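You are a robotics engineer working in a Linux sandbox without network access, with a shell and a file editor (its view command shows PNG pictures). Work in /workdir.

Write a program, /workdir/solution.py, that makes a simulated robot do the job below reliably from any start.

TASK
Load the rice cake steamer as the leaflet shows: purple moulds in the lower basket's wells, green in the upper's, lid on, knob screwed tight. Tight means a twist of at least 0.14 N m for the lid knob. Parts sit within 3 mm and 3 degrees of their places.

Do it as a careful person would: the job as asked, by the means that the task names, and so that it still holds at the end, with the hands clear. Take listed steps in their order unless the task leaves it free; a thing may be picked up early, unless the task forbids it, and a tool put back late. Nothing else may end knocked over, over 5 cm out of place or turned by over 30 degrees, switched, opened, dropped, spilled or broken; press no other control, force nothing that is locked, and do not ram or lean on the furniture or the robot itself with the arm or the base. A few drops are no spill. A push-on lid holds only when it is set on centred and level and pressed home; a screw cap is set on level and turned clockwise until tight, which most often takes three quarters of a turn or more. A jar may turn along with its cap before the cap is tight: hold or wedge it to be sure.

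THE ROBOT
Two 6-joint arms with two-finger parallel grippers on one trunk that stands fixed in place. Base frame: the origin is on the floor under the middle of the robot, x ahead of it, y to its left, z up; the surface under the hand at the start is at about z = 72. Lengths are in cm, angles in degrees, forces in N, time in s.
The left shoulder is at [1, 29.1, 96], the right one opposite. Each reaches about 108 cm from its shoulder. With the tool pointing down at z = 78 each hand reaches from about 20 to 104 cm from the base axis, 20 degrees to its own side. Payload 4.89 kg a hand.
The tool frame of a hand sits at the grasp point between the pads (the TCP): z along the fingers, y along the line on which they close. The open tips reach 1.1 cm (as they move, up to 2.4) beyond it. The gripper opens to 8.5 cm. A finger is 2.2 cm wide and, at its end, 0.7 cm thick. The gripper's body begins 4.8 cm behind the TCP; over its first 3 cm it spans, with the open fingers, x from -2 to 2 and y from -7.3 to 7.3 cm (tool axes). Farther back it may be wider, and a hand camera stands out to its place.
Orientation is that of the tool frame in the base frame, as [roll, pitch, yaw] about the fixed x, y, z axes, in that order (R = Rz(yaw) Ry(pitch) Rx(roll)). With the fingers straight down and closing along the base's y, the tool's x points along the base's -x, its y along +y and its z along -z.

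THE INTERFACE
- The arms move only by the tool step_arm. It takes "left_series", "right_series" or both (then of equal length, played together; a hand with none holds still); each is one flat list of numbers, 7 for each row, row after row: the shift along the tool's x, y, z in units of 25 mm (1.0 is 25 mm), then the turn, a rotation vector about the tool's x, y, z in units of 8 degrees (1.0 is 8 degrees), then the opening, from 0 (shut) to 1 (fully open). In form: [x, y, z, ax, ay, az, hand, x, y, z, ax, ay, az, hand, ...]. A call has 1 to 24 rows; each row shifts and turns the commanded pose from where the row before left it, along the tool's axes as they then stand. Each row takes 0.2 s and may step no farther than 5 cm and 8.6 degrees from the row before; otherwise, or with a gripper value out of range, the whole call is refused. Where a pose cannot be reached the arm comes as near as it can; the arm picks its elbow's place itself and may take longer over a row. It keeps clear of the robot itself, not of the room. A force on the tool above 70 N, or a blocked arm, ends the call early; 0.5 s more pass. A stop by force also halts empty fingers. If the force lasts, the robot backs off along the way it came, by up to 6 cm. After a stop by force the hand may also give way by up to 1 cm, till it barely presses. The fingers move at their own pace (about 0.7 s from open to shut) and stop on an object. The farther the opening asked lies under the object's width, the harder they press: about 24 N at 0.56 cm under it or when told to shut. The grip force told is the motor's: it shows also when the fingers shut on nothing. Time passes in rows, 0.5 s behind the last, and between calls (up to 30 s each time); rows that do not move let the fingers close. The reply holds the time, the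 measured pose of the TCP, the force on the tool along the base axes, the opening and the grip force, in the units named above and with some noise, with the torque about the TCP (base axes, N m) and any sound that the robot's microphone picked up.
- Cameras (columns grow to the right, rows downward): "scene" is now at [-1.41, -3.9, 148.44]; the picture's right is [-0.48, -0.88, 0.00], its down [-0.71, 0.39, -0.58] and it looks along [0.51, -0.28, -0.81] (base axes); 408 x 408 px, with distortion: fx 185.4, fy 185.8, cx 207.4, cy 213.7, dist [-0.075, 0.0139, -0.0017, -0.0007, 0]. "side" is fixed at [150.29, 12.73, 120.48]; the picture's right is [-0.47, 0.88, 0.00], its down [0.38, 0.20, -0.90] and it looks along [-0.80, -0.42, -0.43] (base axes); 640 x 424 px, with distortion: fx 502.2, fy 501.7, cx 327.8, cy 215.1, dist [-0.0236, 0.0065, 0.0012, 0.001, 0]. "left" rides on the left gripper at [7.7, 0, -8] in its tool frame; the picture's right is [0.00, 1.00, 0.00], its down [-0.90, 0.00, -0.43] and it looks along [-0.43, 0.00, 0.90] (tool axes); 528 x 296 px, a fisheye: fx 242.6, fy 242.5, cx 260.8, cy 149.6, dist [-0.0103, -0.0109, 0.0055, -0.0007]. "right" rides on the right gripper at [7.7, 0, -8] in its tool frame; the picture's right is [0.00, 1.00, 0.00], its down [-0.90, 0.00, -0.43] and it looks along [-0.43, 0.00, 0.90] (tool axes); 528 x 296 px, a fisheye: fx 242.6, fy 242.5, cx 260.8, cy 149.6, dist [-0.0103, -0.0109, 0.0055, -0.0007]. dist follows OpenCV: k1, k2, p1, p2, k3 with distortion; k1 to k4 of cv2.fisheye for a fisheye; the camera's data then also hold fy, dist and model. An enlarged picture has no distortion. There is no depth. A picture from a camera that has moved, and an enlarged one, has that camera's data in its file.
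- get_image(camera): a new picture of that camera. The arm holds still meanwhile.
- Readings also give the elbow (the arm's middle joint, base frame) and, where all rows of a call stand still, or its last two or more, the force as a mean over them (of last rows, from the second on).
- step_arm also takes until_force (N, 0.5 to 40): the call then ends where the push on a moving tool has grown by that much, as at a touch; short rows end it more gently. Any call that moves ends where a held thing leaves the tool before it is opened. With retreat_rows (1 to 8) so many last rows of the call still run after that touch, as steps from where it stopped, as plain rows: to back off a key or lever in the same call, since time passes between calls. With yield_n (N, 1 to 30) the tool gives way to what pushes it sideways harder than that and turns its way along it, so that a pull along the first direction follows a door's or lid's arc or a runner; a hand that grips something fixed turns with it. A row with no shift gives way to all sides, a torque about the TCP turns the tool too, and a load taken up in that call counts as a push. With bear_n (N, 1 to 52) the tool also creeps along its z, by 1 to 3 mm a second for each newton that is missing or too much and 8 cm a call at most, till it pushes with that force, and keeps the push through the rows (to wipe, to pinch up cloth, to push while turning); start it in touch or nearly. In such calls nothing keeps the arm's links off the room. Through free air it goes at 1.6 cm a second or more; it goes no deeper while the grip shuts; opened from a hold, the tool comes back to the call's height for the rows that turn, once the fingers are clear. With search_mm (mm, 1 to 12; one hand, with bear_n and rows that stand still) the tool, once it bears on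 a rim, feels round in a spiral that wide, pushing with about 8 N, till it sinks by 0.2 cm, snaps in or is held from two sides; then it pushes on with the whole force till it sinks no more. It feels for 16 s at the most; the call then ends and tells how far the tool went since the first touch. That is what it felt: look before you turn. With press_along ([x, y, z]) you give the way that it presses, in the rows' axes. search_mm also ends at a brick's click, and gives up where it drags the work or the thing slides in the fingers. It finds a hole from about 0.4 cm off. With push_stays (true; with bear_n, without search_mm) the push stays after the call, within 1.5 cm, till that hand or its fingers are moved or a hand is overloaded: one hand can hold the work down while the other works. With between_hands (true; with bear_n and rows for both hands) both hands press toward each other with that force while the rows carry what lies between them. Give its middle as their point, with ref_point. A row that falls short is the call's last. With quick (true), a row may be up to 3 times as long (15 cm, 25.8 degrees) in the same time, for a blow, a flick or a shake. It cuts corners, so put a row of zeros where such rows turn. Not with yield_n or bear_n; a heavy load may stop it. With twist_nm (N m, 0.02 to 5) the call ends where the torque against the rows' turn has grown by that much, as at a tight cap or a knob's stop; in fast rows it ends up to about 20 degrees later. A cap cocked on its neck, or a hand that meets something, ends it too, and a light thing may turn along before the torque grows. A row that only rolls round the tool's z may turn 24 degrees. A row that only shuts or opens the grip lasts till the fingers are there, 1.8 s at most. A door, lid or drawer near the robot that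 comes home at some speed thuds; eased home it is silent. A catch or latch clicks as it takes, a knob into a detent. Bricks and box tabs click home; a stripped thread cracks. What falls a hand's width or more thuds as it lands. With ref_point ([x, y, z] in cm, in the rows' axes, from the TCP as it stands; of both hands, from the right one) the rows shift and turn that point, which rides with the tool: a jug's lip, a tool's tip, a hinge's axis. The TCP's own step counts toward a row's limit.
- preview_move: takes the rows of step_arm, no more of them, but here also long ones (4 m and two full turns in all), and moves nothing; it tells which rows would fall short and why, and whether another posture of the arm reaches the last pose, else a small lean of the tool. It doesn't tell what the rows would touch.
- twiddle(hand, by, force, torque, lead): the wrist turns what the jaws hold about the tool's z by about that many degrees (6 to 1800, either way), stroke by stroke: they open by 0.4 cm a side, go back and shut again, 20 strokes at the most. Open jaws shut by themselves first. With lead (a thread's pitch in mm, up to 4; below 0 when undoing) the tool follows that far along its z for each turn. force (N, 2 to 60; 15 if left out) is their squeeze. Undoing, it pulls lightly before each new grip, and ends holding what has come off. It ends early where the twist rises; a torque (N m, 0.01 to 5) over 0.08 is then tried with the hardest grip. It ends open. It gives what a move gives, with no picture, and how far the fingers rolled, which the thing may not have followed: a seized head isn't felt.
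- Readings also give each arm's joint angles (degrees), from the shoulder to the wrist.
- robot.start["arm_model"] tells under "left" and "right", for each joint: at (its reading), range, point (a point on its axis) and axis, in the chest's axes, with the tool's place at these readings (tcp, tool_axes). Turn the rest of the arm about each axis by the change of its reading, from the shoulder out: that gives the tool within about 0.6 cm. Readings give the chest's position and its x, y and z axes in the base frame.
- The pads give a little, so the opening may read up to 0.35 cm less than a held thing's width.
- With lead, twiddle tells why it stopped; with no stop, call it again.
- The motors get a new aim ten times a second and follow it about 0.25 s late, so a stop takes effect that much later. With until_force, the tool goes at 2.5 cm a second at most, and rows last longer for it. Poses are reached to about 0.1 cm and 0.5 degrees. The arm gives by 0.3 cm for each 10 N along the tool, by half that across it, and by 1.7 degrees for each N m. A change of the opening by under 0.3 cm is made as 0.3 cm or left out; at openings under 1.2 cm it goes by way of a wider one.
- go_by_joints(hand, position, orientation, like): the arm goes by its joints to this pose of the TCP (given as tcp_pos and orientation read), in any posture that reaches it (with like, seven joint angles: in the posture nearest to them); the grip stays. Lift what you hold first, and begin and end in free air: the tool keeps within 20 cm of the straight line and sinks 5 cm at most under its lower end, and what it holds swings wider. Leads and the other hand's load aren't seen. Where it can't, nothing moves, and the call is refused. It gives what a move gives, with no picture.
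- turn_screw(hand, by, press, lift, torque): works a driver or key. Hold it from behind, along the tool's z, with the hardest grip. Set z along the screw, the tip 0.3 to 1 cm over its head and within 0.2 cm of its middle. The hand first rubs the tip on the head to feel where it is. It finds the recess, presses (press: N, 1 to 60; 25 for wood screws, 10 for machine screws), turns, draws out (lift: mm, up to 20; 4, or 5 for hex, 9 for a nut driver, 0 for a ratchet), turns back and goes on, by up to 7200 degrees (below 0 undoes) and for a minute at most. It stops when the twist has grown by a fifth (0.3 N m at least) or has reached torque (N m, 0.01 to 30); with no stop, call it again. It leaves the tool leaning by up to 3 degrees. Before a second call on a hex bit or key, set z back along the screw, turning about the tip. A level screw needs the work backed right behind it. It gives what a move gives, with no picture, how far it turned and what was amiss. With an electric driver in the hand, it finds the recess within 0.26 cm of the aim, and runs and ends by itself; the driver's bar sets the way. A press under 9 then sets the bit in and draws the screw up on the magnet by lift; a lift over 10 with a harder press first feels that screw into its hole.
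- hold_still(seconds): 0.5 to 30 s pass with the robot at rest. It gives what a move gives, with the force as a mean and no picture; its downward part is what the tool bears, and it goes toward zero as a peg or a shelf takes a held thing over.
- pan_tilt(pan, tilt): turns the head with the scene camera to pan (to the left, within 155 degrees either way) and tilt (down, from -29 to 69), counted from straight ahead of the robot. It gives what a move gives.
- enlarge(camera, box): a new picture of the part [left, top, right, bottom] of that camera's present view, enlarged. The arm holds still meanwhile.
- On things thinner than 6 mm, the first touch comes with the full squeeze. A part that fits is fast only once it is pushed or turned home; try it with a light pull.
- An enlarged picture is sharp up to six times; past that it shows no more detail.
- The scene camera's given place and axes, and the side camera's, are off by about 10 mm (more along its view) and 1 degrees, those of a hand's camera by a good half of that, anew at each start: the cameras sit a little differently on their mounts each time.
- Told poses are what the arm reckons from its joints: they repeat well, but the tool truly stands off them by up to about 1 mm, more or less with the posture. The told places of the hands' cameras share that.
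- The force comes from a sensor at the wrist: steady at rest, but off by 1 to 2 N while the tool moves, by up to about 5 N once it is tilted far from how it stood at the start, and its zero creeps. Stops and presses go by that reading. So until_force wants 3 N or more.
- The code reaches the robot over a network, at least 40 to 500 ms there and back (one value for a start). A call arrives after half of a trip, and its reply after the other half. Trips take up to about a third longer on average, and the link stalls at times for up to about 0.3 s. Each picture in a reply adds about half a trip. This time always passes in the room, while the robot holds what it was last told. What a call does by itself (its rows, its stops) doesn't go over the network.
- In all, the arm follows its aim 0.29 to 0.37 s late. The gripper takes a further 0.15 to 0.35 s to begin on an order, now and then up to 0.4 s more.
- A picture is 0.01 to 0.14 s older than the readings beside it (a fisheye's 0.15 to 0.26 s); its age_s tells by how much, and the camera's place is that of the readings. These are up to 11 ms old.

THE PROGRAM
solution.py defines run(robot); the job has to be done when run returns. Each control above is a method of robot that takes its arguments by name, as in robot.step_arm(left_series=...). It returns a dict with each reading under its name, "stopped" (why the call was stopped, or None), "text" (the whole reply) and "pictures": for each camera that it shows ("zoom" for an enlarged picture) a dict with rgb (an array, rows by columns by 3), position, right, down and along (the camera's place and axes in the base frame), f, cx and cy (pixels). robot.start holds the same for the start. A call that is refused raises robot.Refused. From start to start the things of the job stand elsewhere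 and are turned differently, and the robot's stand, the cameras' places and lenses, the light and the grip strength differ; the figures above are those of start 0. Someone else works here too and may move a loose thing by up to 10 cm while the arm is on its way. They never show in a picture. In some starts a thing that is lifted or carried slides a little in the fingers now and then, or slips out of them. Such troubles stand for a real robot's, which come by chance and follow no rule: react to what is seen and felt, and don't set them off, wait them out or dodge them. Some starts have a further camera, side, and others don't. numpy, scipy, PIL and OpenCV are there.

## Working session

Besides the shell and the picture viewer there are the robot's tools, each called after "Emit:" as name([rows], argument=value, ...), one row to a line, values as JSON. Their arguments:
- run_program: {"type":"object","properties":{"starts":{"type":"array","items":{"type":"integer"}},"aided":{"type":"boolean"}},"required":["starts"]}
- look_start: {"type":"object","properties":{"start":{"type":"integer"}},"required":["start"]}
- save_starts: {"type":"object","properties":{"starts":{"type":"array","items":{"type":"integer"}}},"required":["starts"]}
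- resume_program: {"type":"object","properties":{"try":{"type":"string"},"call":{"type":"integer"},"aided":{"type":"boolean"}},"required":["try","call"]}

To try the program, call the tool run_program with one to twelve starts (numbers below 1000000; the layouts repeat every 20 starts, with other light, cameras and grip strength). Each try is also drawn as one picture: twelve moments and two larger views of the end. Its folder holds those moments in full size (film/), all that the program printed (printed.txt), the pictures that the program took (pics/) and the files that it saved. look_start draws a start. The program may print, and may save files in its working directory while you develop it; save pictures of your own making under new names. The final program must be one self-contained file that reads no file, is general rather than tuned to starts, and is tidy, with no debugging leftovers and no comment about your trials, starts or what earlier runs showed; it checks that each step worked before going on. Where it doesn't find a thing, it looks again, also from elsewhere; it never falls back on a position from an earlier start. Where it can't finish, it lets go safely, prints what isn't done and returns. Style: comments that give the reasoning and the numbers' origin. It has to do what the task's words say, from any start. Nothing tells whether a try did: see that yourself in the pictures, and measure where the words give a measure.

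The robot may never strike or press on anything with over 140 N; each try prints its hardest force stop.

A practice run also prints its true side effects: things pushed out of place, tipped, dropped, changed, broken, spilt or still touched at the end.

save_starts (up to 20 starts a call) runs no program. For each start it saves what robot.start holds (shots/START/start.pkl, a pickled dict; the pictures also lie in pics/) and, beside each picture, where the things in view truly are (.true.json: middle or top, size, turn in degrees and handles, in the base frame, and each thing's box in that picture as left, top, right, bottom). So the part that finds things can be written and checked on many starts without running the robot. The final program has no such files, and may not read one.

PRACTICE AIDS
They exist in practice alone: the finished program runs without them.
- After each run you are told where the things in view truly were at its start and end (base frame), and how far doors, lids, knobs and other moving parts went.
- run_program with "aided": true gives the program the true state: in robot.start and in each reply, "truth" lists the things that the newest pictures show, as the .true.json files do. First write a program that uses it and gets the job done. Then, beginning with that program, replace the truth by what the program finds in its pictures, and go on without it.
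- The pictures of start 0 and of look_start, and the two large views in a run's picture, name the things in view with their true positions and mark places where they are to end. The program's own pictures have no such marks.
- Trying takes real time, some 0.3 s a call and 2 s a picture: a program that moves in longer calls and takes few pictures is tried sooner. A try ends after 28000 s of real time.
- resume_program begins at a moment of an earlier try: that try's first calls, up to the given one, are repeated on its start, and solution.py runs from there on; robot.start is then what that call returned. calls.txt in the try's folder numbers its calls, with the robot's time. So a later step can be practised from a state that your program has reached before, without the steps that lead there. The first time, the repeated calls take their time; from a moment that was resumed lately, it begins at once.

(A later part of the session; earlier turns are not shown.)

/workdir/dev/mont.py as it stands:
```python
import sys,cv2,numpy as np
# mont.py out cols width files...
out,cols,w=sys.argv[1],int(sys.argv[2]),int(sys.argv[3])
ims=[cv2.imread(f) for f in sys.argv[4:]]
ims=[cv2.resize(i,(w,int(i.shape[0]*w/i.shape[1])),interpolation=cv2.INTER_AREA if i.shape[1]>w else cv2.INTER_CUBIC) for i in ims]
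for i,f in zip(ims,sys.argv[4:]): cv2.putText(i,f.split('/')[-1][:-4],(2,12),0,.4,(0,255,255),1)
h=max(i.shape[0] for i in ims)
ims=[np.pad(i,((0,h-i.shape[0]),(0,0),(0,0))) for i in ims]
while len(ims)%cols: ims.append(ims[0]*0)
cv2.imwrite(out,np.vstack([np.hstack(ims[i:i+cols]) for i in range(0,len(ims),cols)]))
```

View /workdir/m.png

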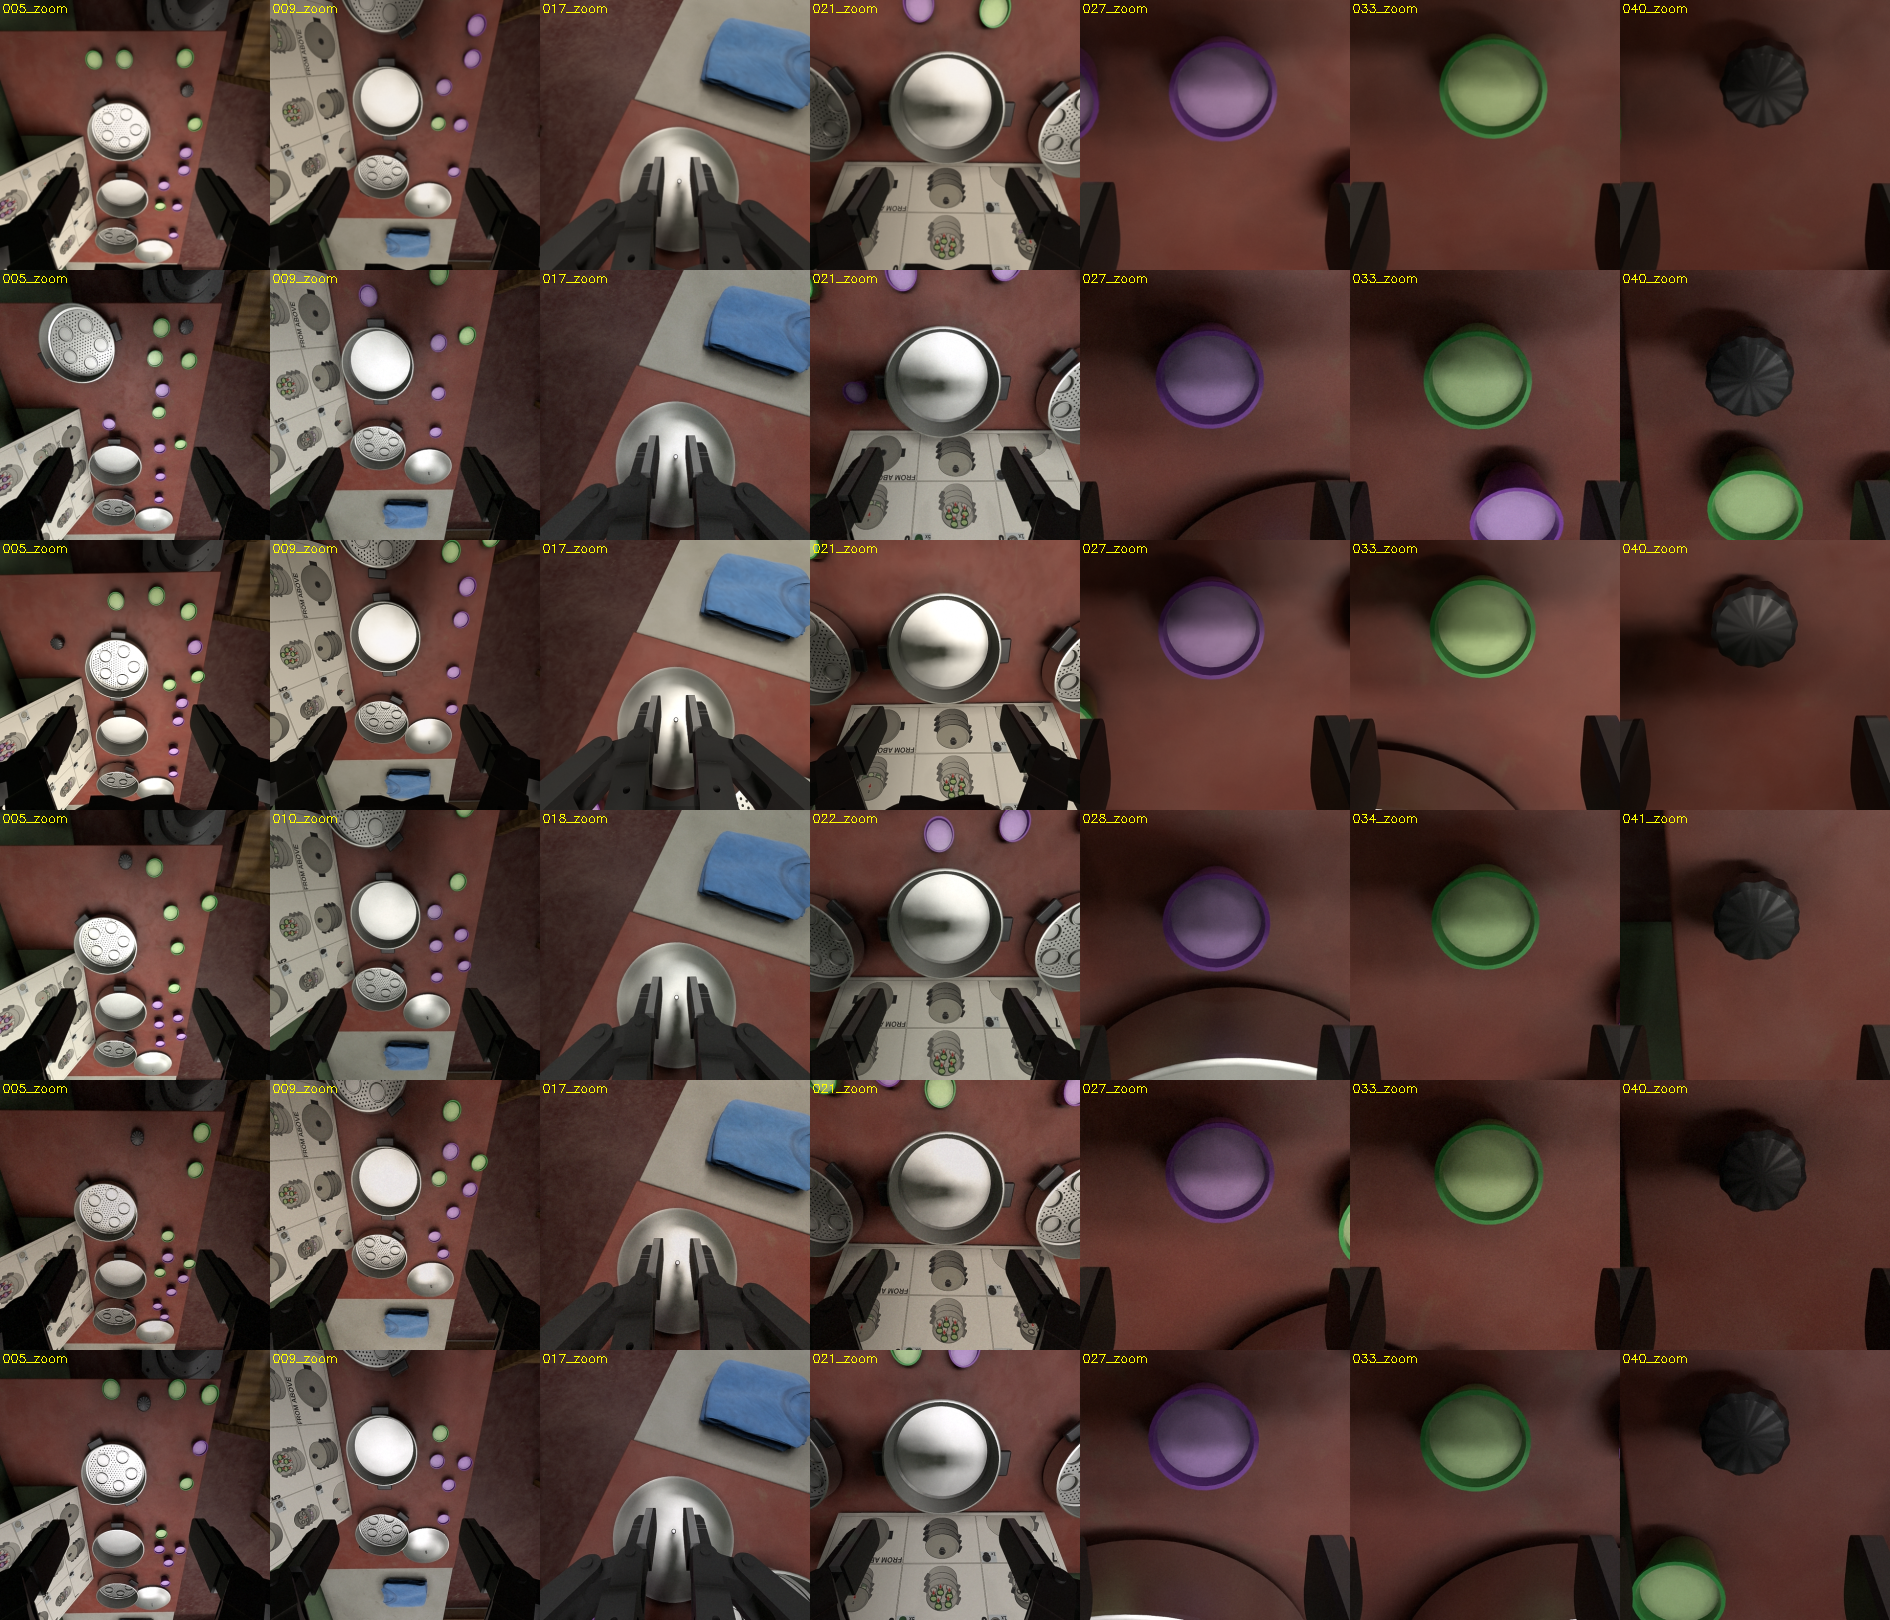

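```bash
cd /workdir; ls; ls dev runs; cat dev/exlib.py; cat dev/cal0.py
```

```text
dev
lay.png
m.png
m2.png
pics
runs
shots
solution.py
start0
tools_lay.py
dev:
cal0.pkl
cal0.py
e1.py
e2.py
e3.py
e4.py
e5.py
e6.py
e7.py
exlib.py
geo.py
mont.py

runs:
002_start0
003_start0
004_start0
005_start0
006_start0
007_start0
008_start0
009_start0
010_start1
010_start14
010_start16
010_start19
010_start6
010_start8
import numpy as np, cv2, pickle
from scipy.spatial.transform import Rotation as Rot
def Rz(a): return Rot.from_euler('z',a,degrees=True).as_matrix()
DOWN=np.diag([-1.,1,-1])
def ori(yaw=0,pitch=0,roll=0):
    # pitch>0: fingers swing toward tool -x (outward)
    return Rz(yaw)@DOWN@Rot.from_euler('y',-pitch,degrees=True).as_matrix()@Rot.from_euler('x',roll,degrees=True).as_matrix()
CAMP=np.array([7.7,0,-8]); CAMZ=np.array([-0.43,0,0.9025])
V=False
class Arm:
    def __init__(s,robot,hand='right'):
        s.robot=robot;s.h=hand;s.r=robot.start;s.g=min(1,s.r[hand+'_gripper_width']/8.5);s.log=[];s.cp,s.cR=s.p,s.R
    @property
    def p(s): return np.array(s.r[s.h+'_tcp_pos'])
    @property
    def R(s): return Rot.from_euler('xyz',s.r[s.h+'_orientation'],degrees=True).as_matrix()
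    def rows(s,p,R,step=4.0,ang=8):
        p0,R0=s.cp,s.cR;s.cp,s.cR=p,R
        rv=Rot.from_matrix(R0.T@R).as_rotvec()
        n=int(max(1,np.ceil(np.linalg.norm(p-p0)/step),np.ceil(np.degrees(np.linalg.norm(rv))/ang)))
        out=[]
        for i in range(n):
            Ri=R0@Rot.from_rotvec(rv*i/n).as_matrix()
            out.append([*(Ri.T@(p-p0)/n/2.5),*(np.degrees(rv)/n/8),s.g])
        return out
    def send(s,rows,**k):
        for i in range(0,len(rows),24):
            s.r=s.robot.step_arm(**{s.h+'_series':[float(v) for r in rows[i:i+24] for v in r]},**k)
            if s.r['stopped']: print('stopped',s.r['stopped'][:70]);s.cp=s.p;break
        return s.r
    def move(s,p,R=None,step=4.0,ang=8,rest=1,**k):
        p=np.array(p,float);R=s.cR if R is None else R
        s.send(s.rows(p,R,step,ang)+[[0]*6+[s.g]]*rest,**k)
        print('move',p.round(2),'err',(s.p-p).round(2),np.degrees(Rot.from_matrix(R.T@s.R).as_rotvec()).round(2),'F',s.r[s.h+'_force'],s.r[s.h+'_joint angles'] if V else '',s.r['t'])
        return s.r
    def grip(s,w,n=1):
        s.g=w/8.5
        s.send([[0]*6+[s.g]]*n)
        print('grip',w,s.r[s.h+'_gripper_width'],s.r[s.h+'_grasp_force'],s.p,s.r[s.h+'_force'])
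    def aim(s,t,d,R):
        s.move(np.array(t)-R@(CAMP+CAMZ*d),R)
    def shot(s,box=None,cam=None):
        cam=cam or s.h
        r=s.robot.get_image(camera=cam) if box is None else s.robot.enlarge(camera=cam,box=list(box))
        pic=list(r['pictures'].values())[0]
        s.log.append(dict(pic=pic,p=s.p,R=s.R,truth=r.get('truth'),w=s.r[s.h+'_gripper_width'],box=box))
        return pic
    def save(s): pickle.dump(s.log,open('log.pkl','wb'))
def tr(r,name,near=None):
    T=[t for t in r['truth'] if name in t['name']]
    if near is not None: T.sort(key=lambda t:np.linalg.norm(np.array(t['centre'][:2])-np.array(near[:2])))
    return T
def show(a,name,near):
    r=a.robot.get_image(camera='side')
    t=tr(r,name,near)[0];print('   TRUE',t['name'],t['centre'],t['yaw'],t['tilt'],t['foot_top_z']);return t
def U(a): return np.array([np.cos(np.radians(a)),np.sin(np.radians(a)),0])
def F(a): print('   F',a.r['right_force'],a.r['right_torque'],a.r['right_gripper_width'],a.r['right_grasp_force'],a.p,[l for l in a.r['text'].split('\n') if not l.startswith(('left','right_','chest','head','t:','right joints'))])
import pickle,numpy as np,cv2
from scipy.spatial.transform import Rotation as Rot
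from scipy.optimize import least_squares
from scipy.ndimage import map_coordinates,gaussian_filter1d
np.set_printoptions(precision=3,suppress=True,linewidth=150)
def pose(pic,m):
    A=np.column_stack([pic['right'],pic['down'],pic['along']]);u,_,v=np.linalg.svd(A);A=u@v
    return pic['position']+A@m[:3],A@Rot.from_rotvec(np.radians(m[3:6])).as_matrix()
def proj(pic,m,P):
    C,A=pose(pic,m);q=(P-C)@A
    return np.stack([pic['f']*q[...,0]/q[...,2]+pic['cx'],pic['f']*q[...,1]/q[...,2]+pic['cy']],-1)
def ray(pic,m,uv):
    C,A=pose(pic,m);d=np.stack([(uv[...,0]-pic['cx'])/pic['f'],(uv[...,1]-pic['cy'])/pic['f'],np.ones(uv.shape[:-1])],-1)@A.T
    return C,d
def onz(pic,m,uv,z):
    C,d=ray(pic,m,uv);return C+d*((z-C[2])/d[...,2])[...,None]
def samp(img,uv):
    return cv2.remap(img,uv[...,0].astype(np.float32),uv[...,1].astype(np.float32),cv2.INTER_LINEAR)
def rim(pic,m,c,R,w):
    th=np.radians(np.arange(0,360,2));e=np.stack([np.cos(th),np.sin(th),0*th],-1)
    s=np.arange(-w,w+1e-6,.02)
    uv=proj(pic,m,c+e[:,None]*(R+s)[None,:,None])
    im=pic['rgb'].astype(np.float32)
    p=samp(im,uv)
    g=(p[...,1]+p[...,2])/2-0.55*p[...,0]
    d=-gaussian_filter1d(g,2,axis=1,order=1)
    k=d.argmax(1);i=np.arange(len(k));k=np.clip(k,1,len(s)-2)
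    a,b,cc=d[i,k-1],d[i,k],d[i,k+1]
    o=s[k]+.02*np.clip(.5*(a-cc)/(a-2*b+cc-1e-9),-1,1)
    return proj(pic,m,c+e*(R+o)[:,None])
if __name__=='__main__':
    log=pickle.load(open('../runs/004_start0/log.pkl','rb'))
    pics=[l['pic'] for l in log[:7]]+[log[11]['pic']]
    l3=pickle.load(open('../runs/003_start0/log.pkl','rb')); pics+=[l3[11]['pic'],l3[17]['pic']]
    m=np.zeros(6);c=np.array([47.6,-35.7,76.8]);R=8.5
    cs=[c.copy() for p in pics]
    for w in (1.2,.6,.3,.2,.2):
        E=[rim(p,m,c,R,w) for p in pics]
        def res(x):
            return np.concatenate([np.linalg.norm((onz(p,x[:6],e,x[8])-x[6:9])[:,:2],axis=1)-x[9] for p,e in zip(pics,E)]+[x[:3]*.03,x[3:6]*.03])
        s=least_squares(res,np.r_[m,c,R],loss='cauchy',f_scale=w/8)
        m,c,R=s.x[:6],s.x[6:9],s.x[9]
        print(s.x,np.median(abs(s.fun)))
    for p,e in zip(pics,E):
        f=lambda x:np.linalg.norm((onz(p,m,e,x[2])-x)[:,:2],axis=1)-R
        s=least_squares(f,c,loss='cauchy',f_scale=.02);print(s.x-c,np.median(abs(s.fun)).round(3))
    pickle.dump((m,c,R),open('cal0.pkl','wb'))
    # holes & floor height
    ims=[]
    for p in (pics[8],pics[2]):
        g=np.arange(-11,11,.025);X,Y=np.meshgrid(g,g)
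        for z in (72.5,):
            P=np.stack([c[0]+X,c[1]-Y,z+0*X],-1)
            ims.append(samp(p['rgb'],proj(p,m,P))[:,:,::-1])
    cv2.imwrite('../m.png',cv2.convertScaleAbs(np.hstack(ims),alpha=1.4))
```

```bash
cd /workdir; cat dev/e7.py; cat dev/geo.py; cat shots/0/pics/000_scene.true.json | head -c 4000
```

```text
def run(robot):
    L=Arm(robot,'left'); L.move([45,32,108])
    a=Arm(robot); B=[113,0,409,296]
    T={}
    for t in robot.start['truth']: T.setdefault(t['name'],[]).append(np.array(t['centre']))
    a.move([*a.p[:2],108])
    for x in (38,54,70,84):
        a.move([x,-28,108],ori(0),rest=2);a.shot(B)
    a.move([80,-22,102],ori(-80),rest=0)
    lid=T['steamer lid'][0]
    a.g=2/8.5
    a.move([95,-20,97],ori(-161,-44),rest=0)
    a.move([lid[0]-1,lid[1],86],rest=2);a.shot(B)
    a.move([80,-22,100],ori(-90),rest=0);a.g=1
    p=T['steamer pot'][0]
    a.move([p[0],p[1],92],rest=2);a.shot(B)
    a.g=5/8.5
    for n in ('purple cake mould','green cake mould','lid knob'):
        m=min(T[n],key=lambda m:abs(m[0]-60))
        a.move([*a.p[:2],92],rest=0)
        if n=='lid knob': a.move([42,-25,92],rest=0)
        a.move([m[0],m[1],92],ori(-90,0),rest=0);a.move([m[0],m[1],84],rest=2);a.shot(B);a.shot([201,100,321,220])
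    a.move([*a.p[:2],95],rest=0)
    a.move([45,-25,95],ori(0));a.shot(B)
    a.save()
from cal0 import *
m,c,R=pickle.load(open('cal0.pkl','rb'))
log=pickle.load(open('../runs/004_start0/log.pkl','rb'));l3=pickle.load(open('../runs/003_start0/log.pkl','rb'))
def rect(p,c,z,half,res,yaw=0):
    g=np.arange(-half,half+1e-6,res);X,Y=np.meshgrid(g,-g);a=np.radians(yaw)
    P=np.stack([c[0]+X*np.cos(a)-Y*np.sin(a),c[1]+X*np.sin(a)+Y*np.cos(a),z+0*X],-1)
    return samp(p['rgb'],proj(p,m,P))
def holes(p,z):
    im=rect(p,c,z,8,.025).astype(np.float32).mean(2)
    d=np.log(cv2.GaussianBlur(im,(0,0),10)+5)-np.log(cv2.GaussianBlur(im,(0,0),4)+5)
    mx=(d==cv2.dilate(d,np.ones((15,15))))&(d>.25)
    y,x=np.nonzero(mx);P=np.c_[x*.025-8,8-y*.025]
    return P[np.linalg.norm(P,axis=1)<7.5]
for z in (72.3,72.5,72.7):
  for p in (l3[11]['pic'],l3[17]['pic'],log[3]['pic']):
    H=holes(p,z)
    def f(x):
        a=np.radians(x[2]);Q=(H-x[:2])@np.array([[np.cos(a),-np.sin(a)],[np.sin(a),np.cos(a)]])
        B=np.array([[x[3],0],[x[3]/2,x[4]]]);k=Q@np.linalg.inv(B);return ((k-k.round())@B).ravel()
    best=min((least_squares(f,[dx,dy,-145,pp,pp*.866],loss='cauchy',f_scale=.04) for pp in(.68,.7,.72,.75) for dx in (0,.3) for dy in (0,.3)),key=lambda s:s.cost)
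    print(z,len(H),best.x,np.median(abs(best.fun)))
ims=[rect(l3[11]['pic'],c,72.5,11,.03,-145),rect(l3[17]['pic'],c,75.9,11,.03,-145),rect(l3[13]['pic'],[72,-32.7],76.5,11,.03,180),rect(l3[15]['pic'],[72,-32.7],76.5,11,.03,180)]
for im in ims:
    for k in range(-11,12):
        u=int((k+11)/.03);cv2.line(im,(u,362),(u,372),(255,255,0));cv2.line(im,(362,u),(372,u),(255,255,0))
cv2.imwrite('../m.png',cv2.convertScaleAbs(np.vstack([np.hstack(ims[:2]),np.hstack(ims[2:])])[:,:,::-1],alpha=1.5))
# vertical section planes
def sect(p,c,half,z0,z1,res):
    C,_=pose(p,m);v=np.r_[c[:2]-C[:2],0];v/=np.linalg.norm(v);u=np.array([v[1],-v[0],0])
    X,Z=np.meshgrid(np.arange(-half,half,res),np.arange(z1,z0,-res))
    return samp(p['rgb'],proj(p,m,np.r_[c[:2],0]+X[...,None]*u+Z[...,None]*np.array([0,0,1.])))
def grid(im,half,z0,z1,res):
    im=cv2.convertScaleAbs(im,alpha=1.6)
    for z in np.arange(z0,z1,.5): cv2.line(im,(0,int((z1-z)/res)),(im.shape[1],int((z1-z)/res)),(255,255,0) if z%1==0 else (90,90,0))
    for x in np.arange(-half,half,.5): cv2.line(im,(int((x+half)/res),0),(int((x+half)/res),im.shape[0]),(255,255,0) if x%1==0 else (90,90,0))
    return im
a=[grid(sect(log[i]['pic'],np.array(cc),2.5,71,77,.012),2.5,71,77,.012) for i,cc in((10,[54.3,-18.4]),(12,[43.6,-53]),(15,[107.1,-18.5]))]
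a.append(grid(sect(pickle.load(open('../runs/003_start0/log.pkl','rb'))[17]['pic'],np.array([43.6,-53]),2.5,71,77,.012),2.5,71,77,.012))
cv2.imwrite('../m2.png',np.hstack(a)[:,:,::-1])
{"time_s": 0.0, "things": [{"name": "steamer pot", "centre": [72.0, -32.7, 74.7], "size": [20.6, 17.0, 5.4], "yaw": -180.0, "tilt": 0, "foot_top_z": [72.0, 77.4], "box": [176, 166, 206, 193]}, {"name": "steamer basket", "centre": [96.0, -35.2, 74.4], "size": [20.6, 17.0, 4.8], "yaw": 146.0, "tilt": 0, "foot_top_z": [72.0, 76.8], "box": [164, 145, 192, 167]}, {"name": "purple cake mould", "centre": [84.6, -13.7, 73.4], "size": [3.8, 3.8, 2.8], "yaw": 46.0, "tilt": 0, "foot_top_z": [72.0, 74.8], "box": [149, 175, 156, 182]}, {"name": "purple cake mould", "centre": [92.3, -18.3, 73.4], "size": [3.8, 3.8, 2.8], "yaw": 155.0, "tilt": 0, "foot_top_z": [72.0, 74.8], "box": [152, 165, 159, 172]}, {"name": "purple cake mould", "centre": [61.3, -17.7, 73.4], "size": [3.8, 3.8, 2.8], "yaw": -158.0, "tilt": 0, "foot_top_z": [72.0, 74.8], "box": [170, 199, 178, 207]}, {"name": "purple cake mould", "centre": [70.8, -12.0, 73.4], "size": [3.8, 3.8, 2.8], "yaw": -73.0, "tilt": 0, "foot_top_z": [72.0, 74.8], "box": [154, 192, 161, 199]}, {"name": "purple cake mould", "centre": [54.3, -18.4, 73.4], "size": [3.8, 3.8, 2.8], "yaw": -86.0, "tilt": 0, "foot_top_z": [72.0, 74.8], "box": [177, 208, 185, 216]}, {"name": "steamer basket", "centre": [47.6, -35.7, 74.4], "size": [20.6, 17.0, 4.8], "yaw": -145.0, "tilt": 0, "foot_top_z": [72.0, 76.8], "box": [198, 191, 238, 223]}, {"name": "green cake mould", "centre": [53.9, -12.3, 73.4], "size": [3.8, 3.8, 2.8], "yaw": -174.0, "tilt": 0, "foot_top_z": [72.0, 74.8], "box": [166, 213, 174, 221]}, {"name": "green cake mould", "centre": [74.6, -20.5, 73.4], "size": [3.8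, 3.8, 2.8], "yaw": 90.0, "tilt": 0, "foot_top_z": [72.0, 74.8], "box": [166, 181, 173, 189]}, {"name": "green cake mould", "centre": [29.7, -17.2, 73.4], "size": [3.8, 3.8, 2.8], "yaw": 1.0, "tilt": 0, "foot_top_z": [72.0, 74.8], "box": [197, 248, 206, 257]}, {"name": "green cake mould", "centre": [35.8, -14.7, 73.4], "size": [3.8, 3.8, 2.8], "yaw": 57.0, "tilt": 0, "foot_top_z": [72.0, 74.8], "box": [186, 240, 195, 249]}, {"name": "green cake mould", "centre": [45.4, -12.4, 73.4], "size": [3.8, 3.8, 2.8], "yaw": -64.0, "tilt": 0, "foot_top_z": [72.0, 74.8], "box": [173, 226, 182, 235]}, {"name": "steamer lid", "centre": [107.1, -18.5, 73.9], "size": [17.1, 17.1, 3.9], "yaw": 176.0, "tilt": 0, "foot_top_z": [72.0, 75.9], "box": [136, 149, 163, 165]}, {"name": "lid knob", "centre": [43.6, -53.0, 73.4], "size": [3.3, 3.3, 2.7], "yaw": 131.0, "tilt": 0, "foot_top_z": [72.0, 74.7], "box": [246, 198, 253, 204]}, {"name": "steamer leaflet", "centre": [73.2, -54.2, 85.3], "size": [42.0, 19.3, 26.5], "yaw": 180.0, "tilt": 0, "foot_top_z": [72.0, 98.5], "box": [194, 111, 260, 196]}]}
```

View /workdir/start0/pics/000_scene.png

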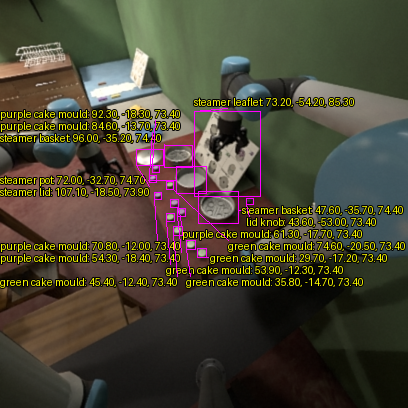

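```bash
cd /workdir; ls runs/010_start8/pics | head -40; python3 dev/mont.py m.png 4 480 $(ls runs/010_start8/pics/*zoom.png | head -12); python3 dev/mont.py m2.png 4 480 $(ls runs/010_start14/pics/*zoom.png | head -12); cat tools_lay.py; python3 - <<'E'
import pickle
s=pickle.load(open('shots/0/start.pkl','rb'))
print(s.keys()); print(s['arm_model']['right']); print({k:(v if k!='rgb' else v.shape) for k,v in s['pictures']['right'].items()})
E
```

```text
000_left.json
000_left.png
000_right.json
000_right.png
000_scene.json
000_scene.png
000_side.json
000_side.png
005_zoom.json
005_zoom.png
007_zoom.json
007_zoom.png
009_zoom.json
009_zoom.png
012_zoom.json
012_zoom.png
017_zoom.json
017_zoom.png
021_zoom.json
021_zoom.png
026_zoom.json
026_zoom.png
027_zoom.json
027_zoom.png
032_zoom.json
032_zoom.png
033_zoom.json
033_zoom.png
039_zoom.json
039_zoom.png
040_zoom.json
040_zoom.png
044_zoom.json
044_zoom.png
import pickle,json,glob,numpy as np,cv2
ims=[]
for s in range(20):
    d=pickle.load(open(f'shots/{s}/start.pkl','rb'))
    T={}
    for f in glob.glob(f'shots/{s}/pics/*.true.json'):
        for t in json.load(open(f))['things']:
            T[(t['name'],tuple(t['centre']))]=t
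    print('==',s,list(d['pictures']),d['left_tcp_pos'],d['right_tcp_pos'],d['head pan, tilt'],d['chest position'],len(T))
    for k,t in sorted(T.items()):
        if 'mould' in k[0]: continue
        print('   ',t['name'],t['centre'],t['size'],t['yaw'],t['foot_top_z'])
    m=[t for k,t in T.items() if 'mould' in k[0]]
    print('    moulds',len([t for t in m if 'purple' in t['name']]),len([t for t in m if 'green' in t['name']]),m[0]['size'])
    im=np.full((420,480,3),255,np.uint8)
    P=lambda x,y:(int(240-y*3),int(400-x*3))
    for t in T.values():
        n=t['name'];c=t['centre']
        col=(200,0,200) if 'purple' in n else (0,160,0) if 'green' in n else (0,0,0) if 'knob' in n else (0,0,255) if 'pot' in n else (255,0,0) if 'basket' in n else (0,160,200) if 'lid' in n else (128,128,128)
        if 'leaflet' in n or 'steamer' not in n and 'mould' not in n and 'knob' not in n:
            a=np.radians(t['yaw']);u=np.array([np.cos(a),np.sin(a)]);v=np.array([-u[1],u[0]])
            pts=[P(*(np.array(c[:2])+i*u*t['size'][0]/2+j*v*t['size'][1]/2)) for i,j in[(1,1),(1,-1),(-1,-1),(-1,1)]]
            cv2.polylines(im,[np.array(pts)],True,col)
        else:
            cv2.circle(im,P(*c[:2]),int(t['size'][1]*1.5),col,1)
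            if 'pot' in n or 'basket' in n:
                a=np.radians(t['yaw']);u=np.array([np.cos(a),np.sin(a)])*10.3
                cv2.line(im,P(*(c[:2]+u)),P(*(c[:2]-u)),col)
    cv2.circle(im,P(6,42),5,(0,0,0),-1);cv2.circle(im,P(6,-42),5,(0,0,0),-1)
    for h in('left','right'):cv2.drawMarker(im,P(*d[h+'_tcp_pos'][:2]),(0,0,0))
    cv2.putText(im,str(s),(5,25),0,1,(0,0,0),2)
    ims.append(im)
cv2.imwrite('lay.png',np.vstack([np.hstack(ims[i:i+4]) for i in range(0,20,4)]))
dict_keys(['stopped', 'text', 't', 'left_tcp_pos', 'left_orientation', 'left_force', 'left_torque', 'left_gripper_width', 'left_grasp_force', 'left_joint angles', 'left_elbow', 'right_tcp_pos', 'right_orientation', 'right_force', 'right_torque', 'right_gripper_width', 'right_grasp_force', 'right_joint angles', 'right_elbow', 'chest position', 'chest axes', 'head pan, tilt', 'pictures', 'arm_model'])
{'at': [-13.38, -12.11, 0.0, 113.5, 101.55, 90.14, -13.49], 'range': [[-170.0, 170.0], [-95.0, 112.0], [0.0, 0.0], [2.0, 164.0], [-66.0, 273.0], [-170.0, 170.0], [-175.0, 175.0]], 'point': [[6.0, -42.0, 0.0], [9.19, -28.57, 0.0], [9.19, -28.57, 0.0], [-2.52, -39.26, 41.55], [34.87, -48.15, 33.81], [37.81, -35.79, 33.81], [47.56, -38.13, 23.84]], 'axis': [[0.0, 0.0, 1.0], [0.2313, 0.9729, 0.0], [0.0, 0.0, 0.0], [0.2313, 0.9729, 0.0], [-0.2313, -0.9729, 0.0], [-0.9729, 0.2313, -0.0028], [0.0022, -0.003, -1.0]], 'slides': [False, False, False, False, False, False, False], 'tcp': [47.59, -38.18, 9.64], 'tool_axes': [[-1.0, -0.0021, -0.0022], [-0.0021, 1.0, -0.003], [0.0022, -0.003, -1.0]]}
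{'position': array([ 39.88, -38.16, 113.63]), 'right': array([-0.004 ,  1.    , -0.0045]), 'down': array([0.9015, 0.0056, 0.4327]), 'along': array([ 0.4328, -0.0022, -0.9015]), 'f': 242.6, 'cx': 260.8, 'cy': 149.6, 'fy': 242.5, 'dist': array([-0.0103, -0.0109,  0.0055, -0.0007]), 'model': 'fisheye', 'age_s': 0.231, 'rgb': (296, 528, 3)}
```

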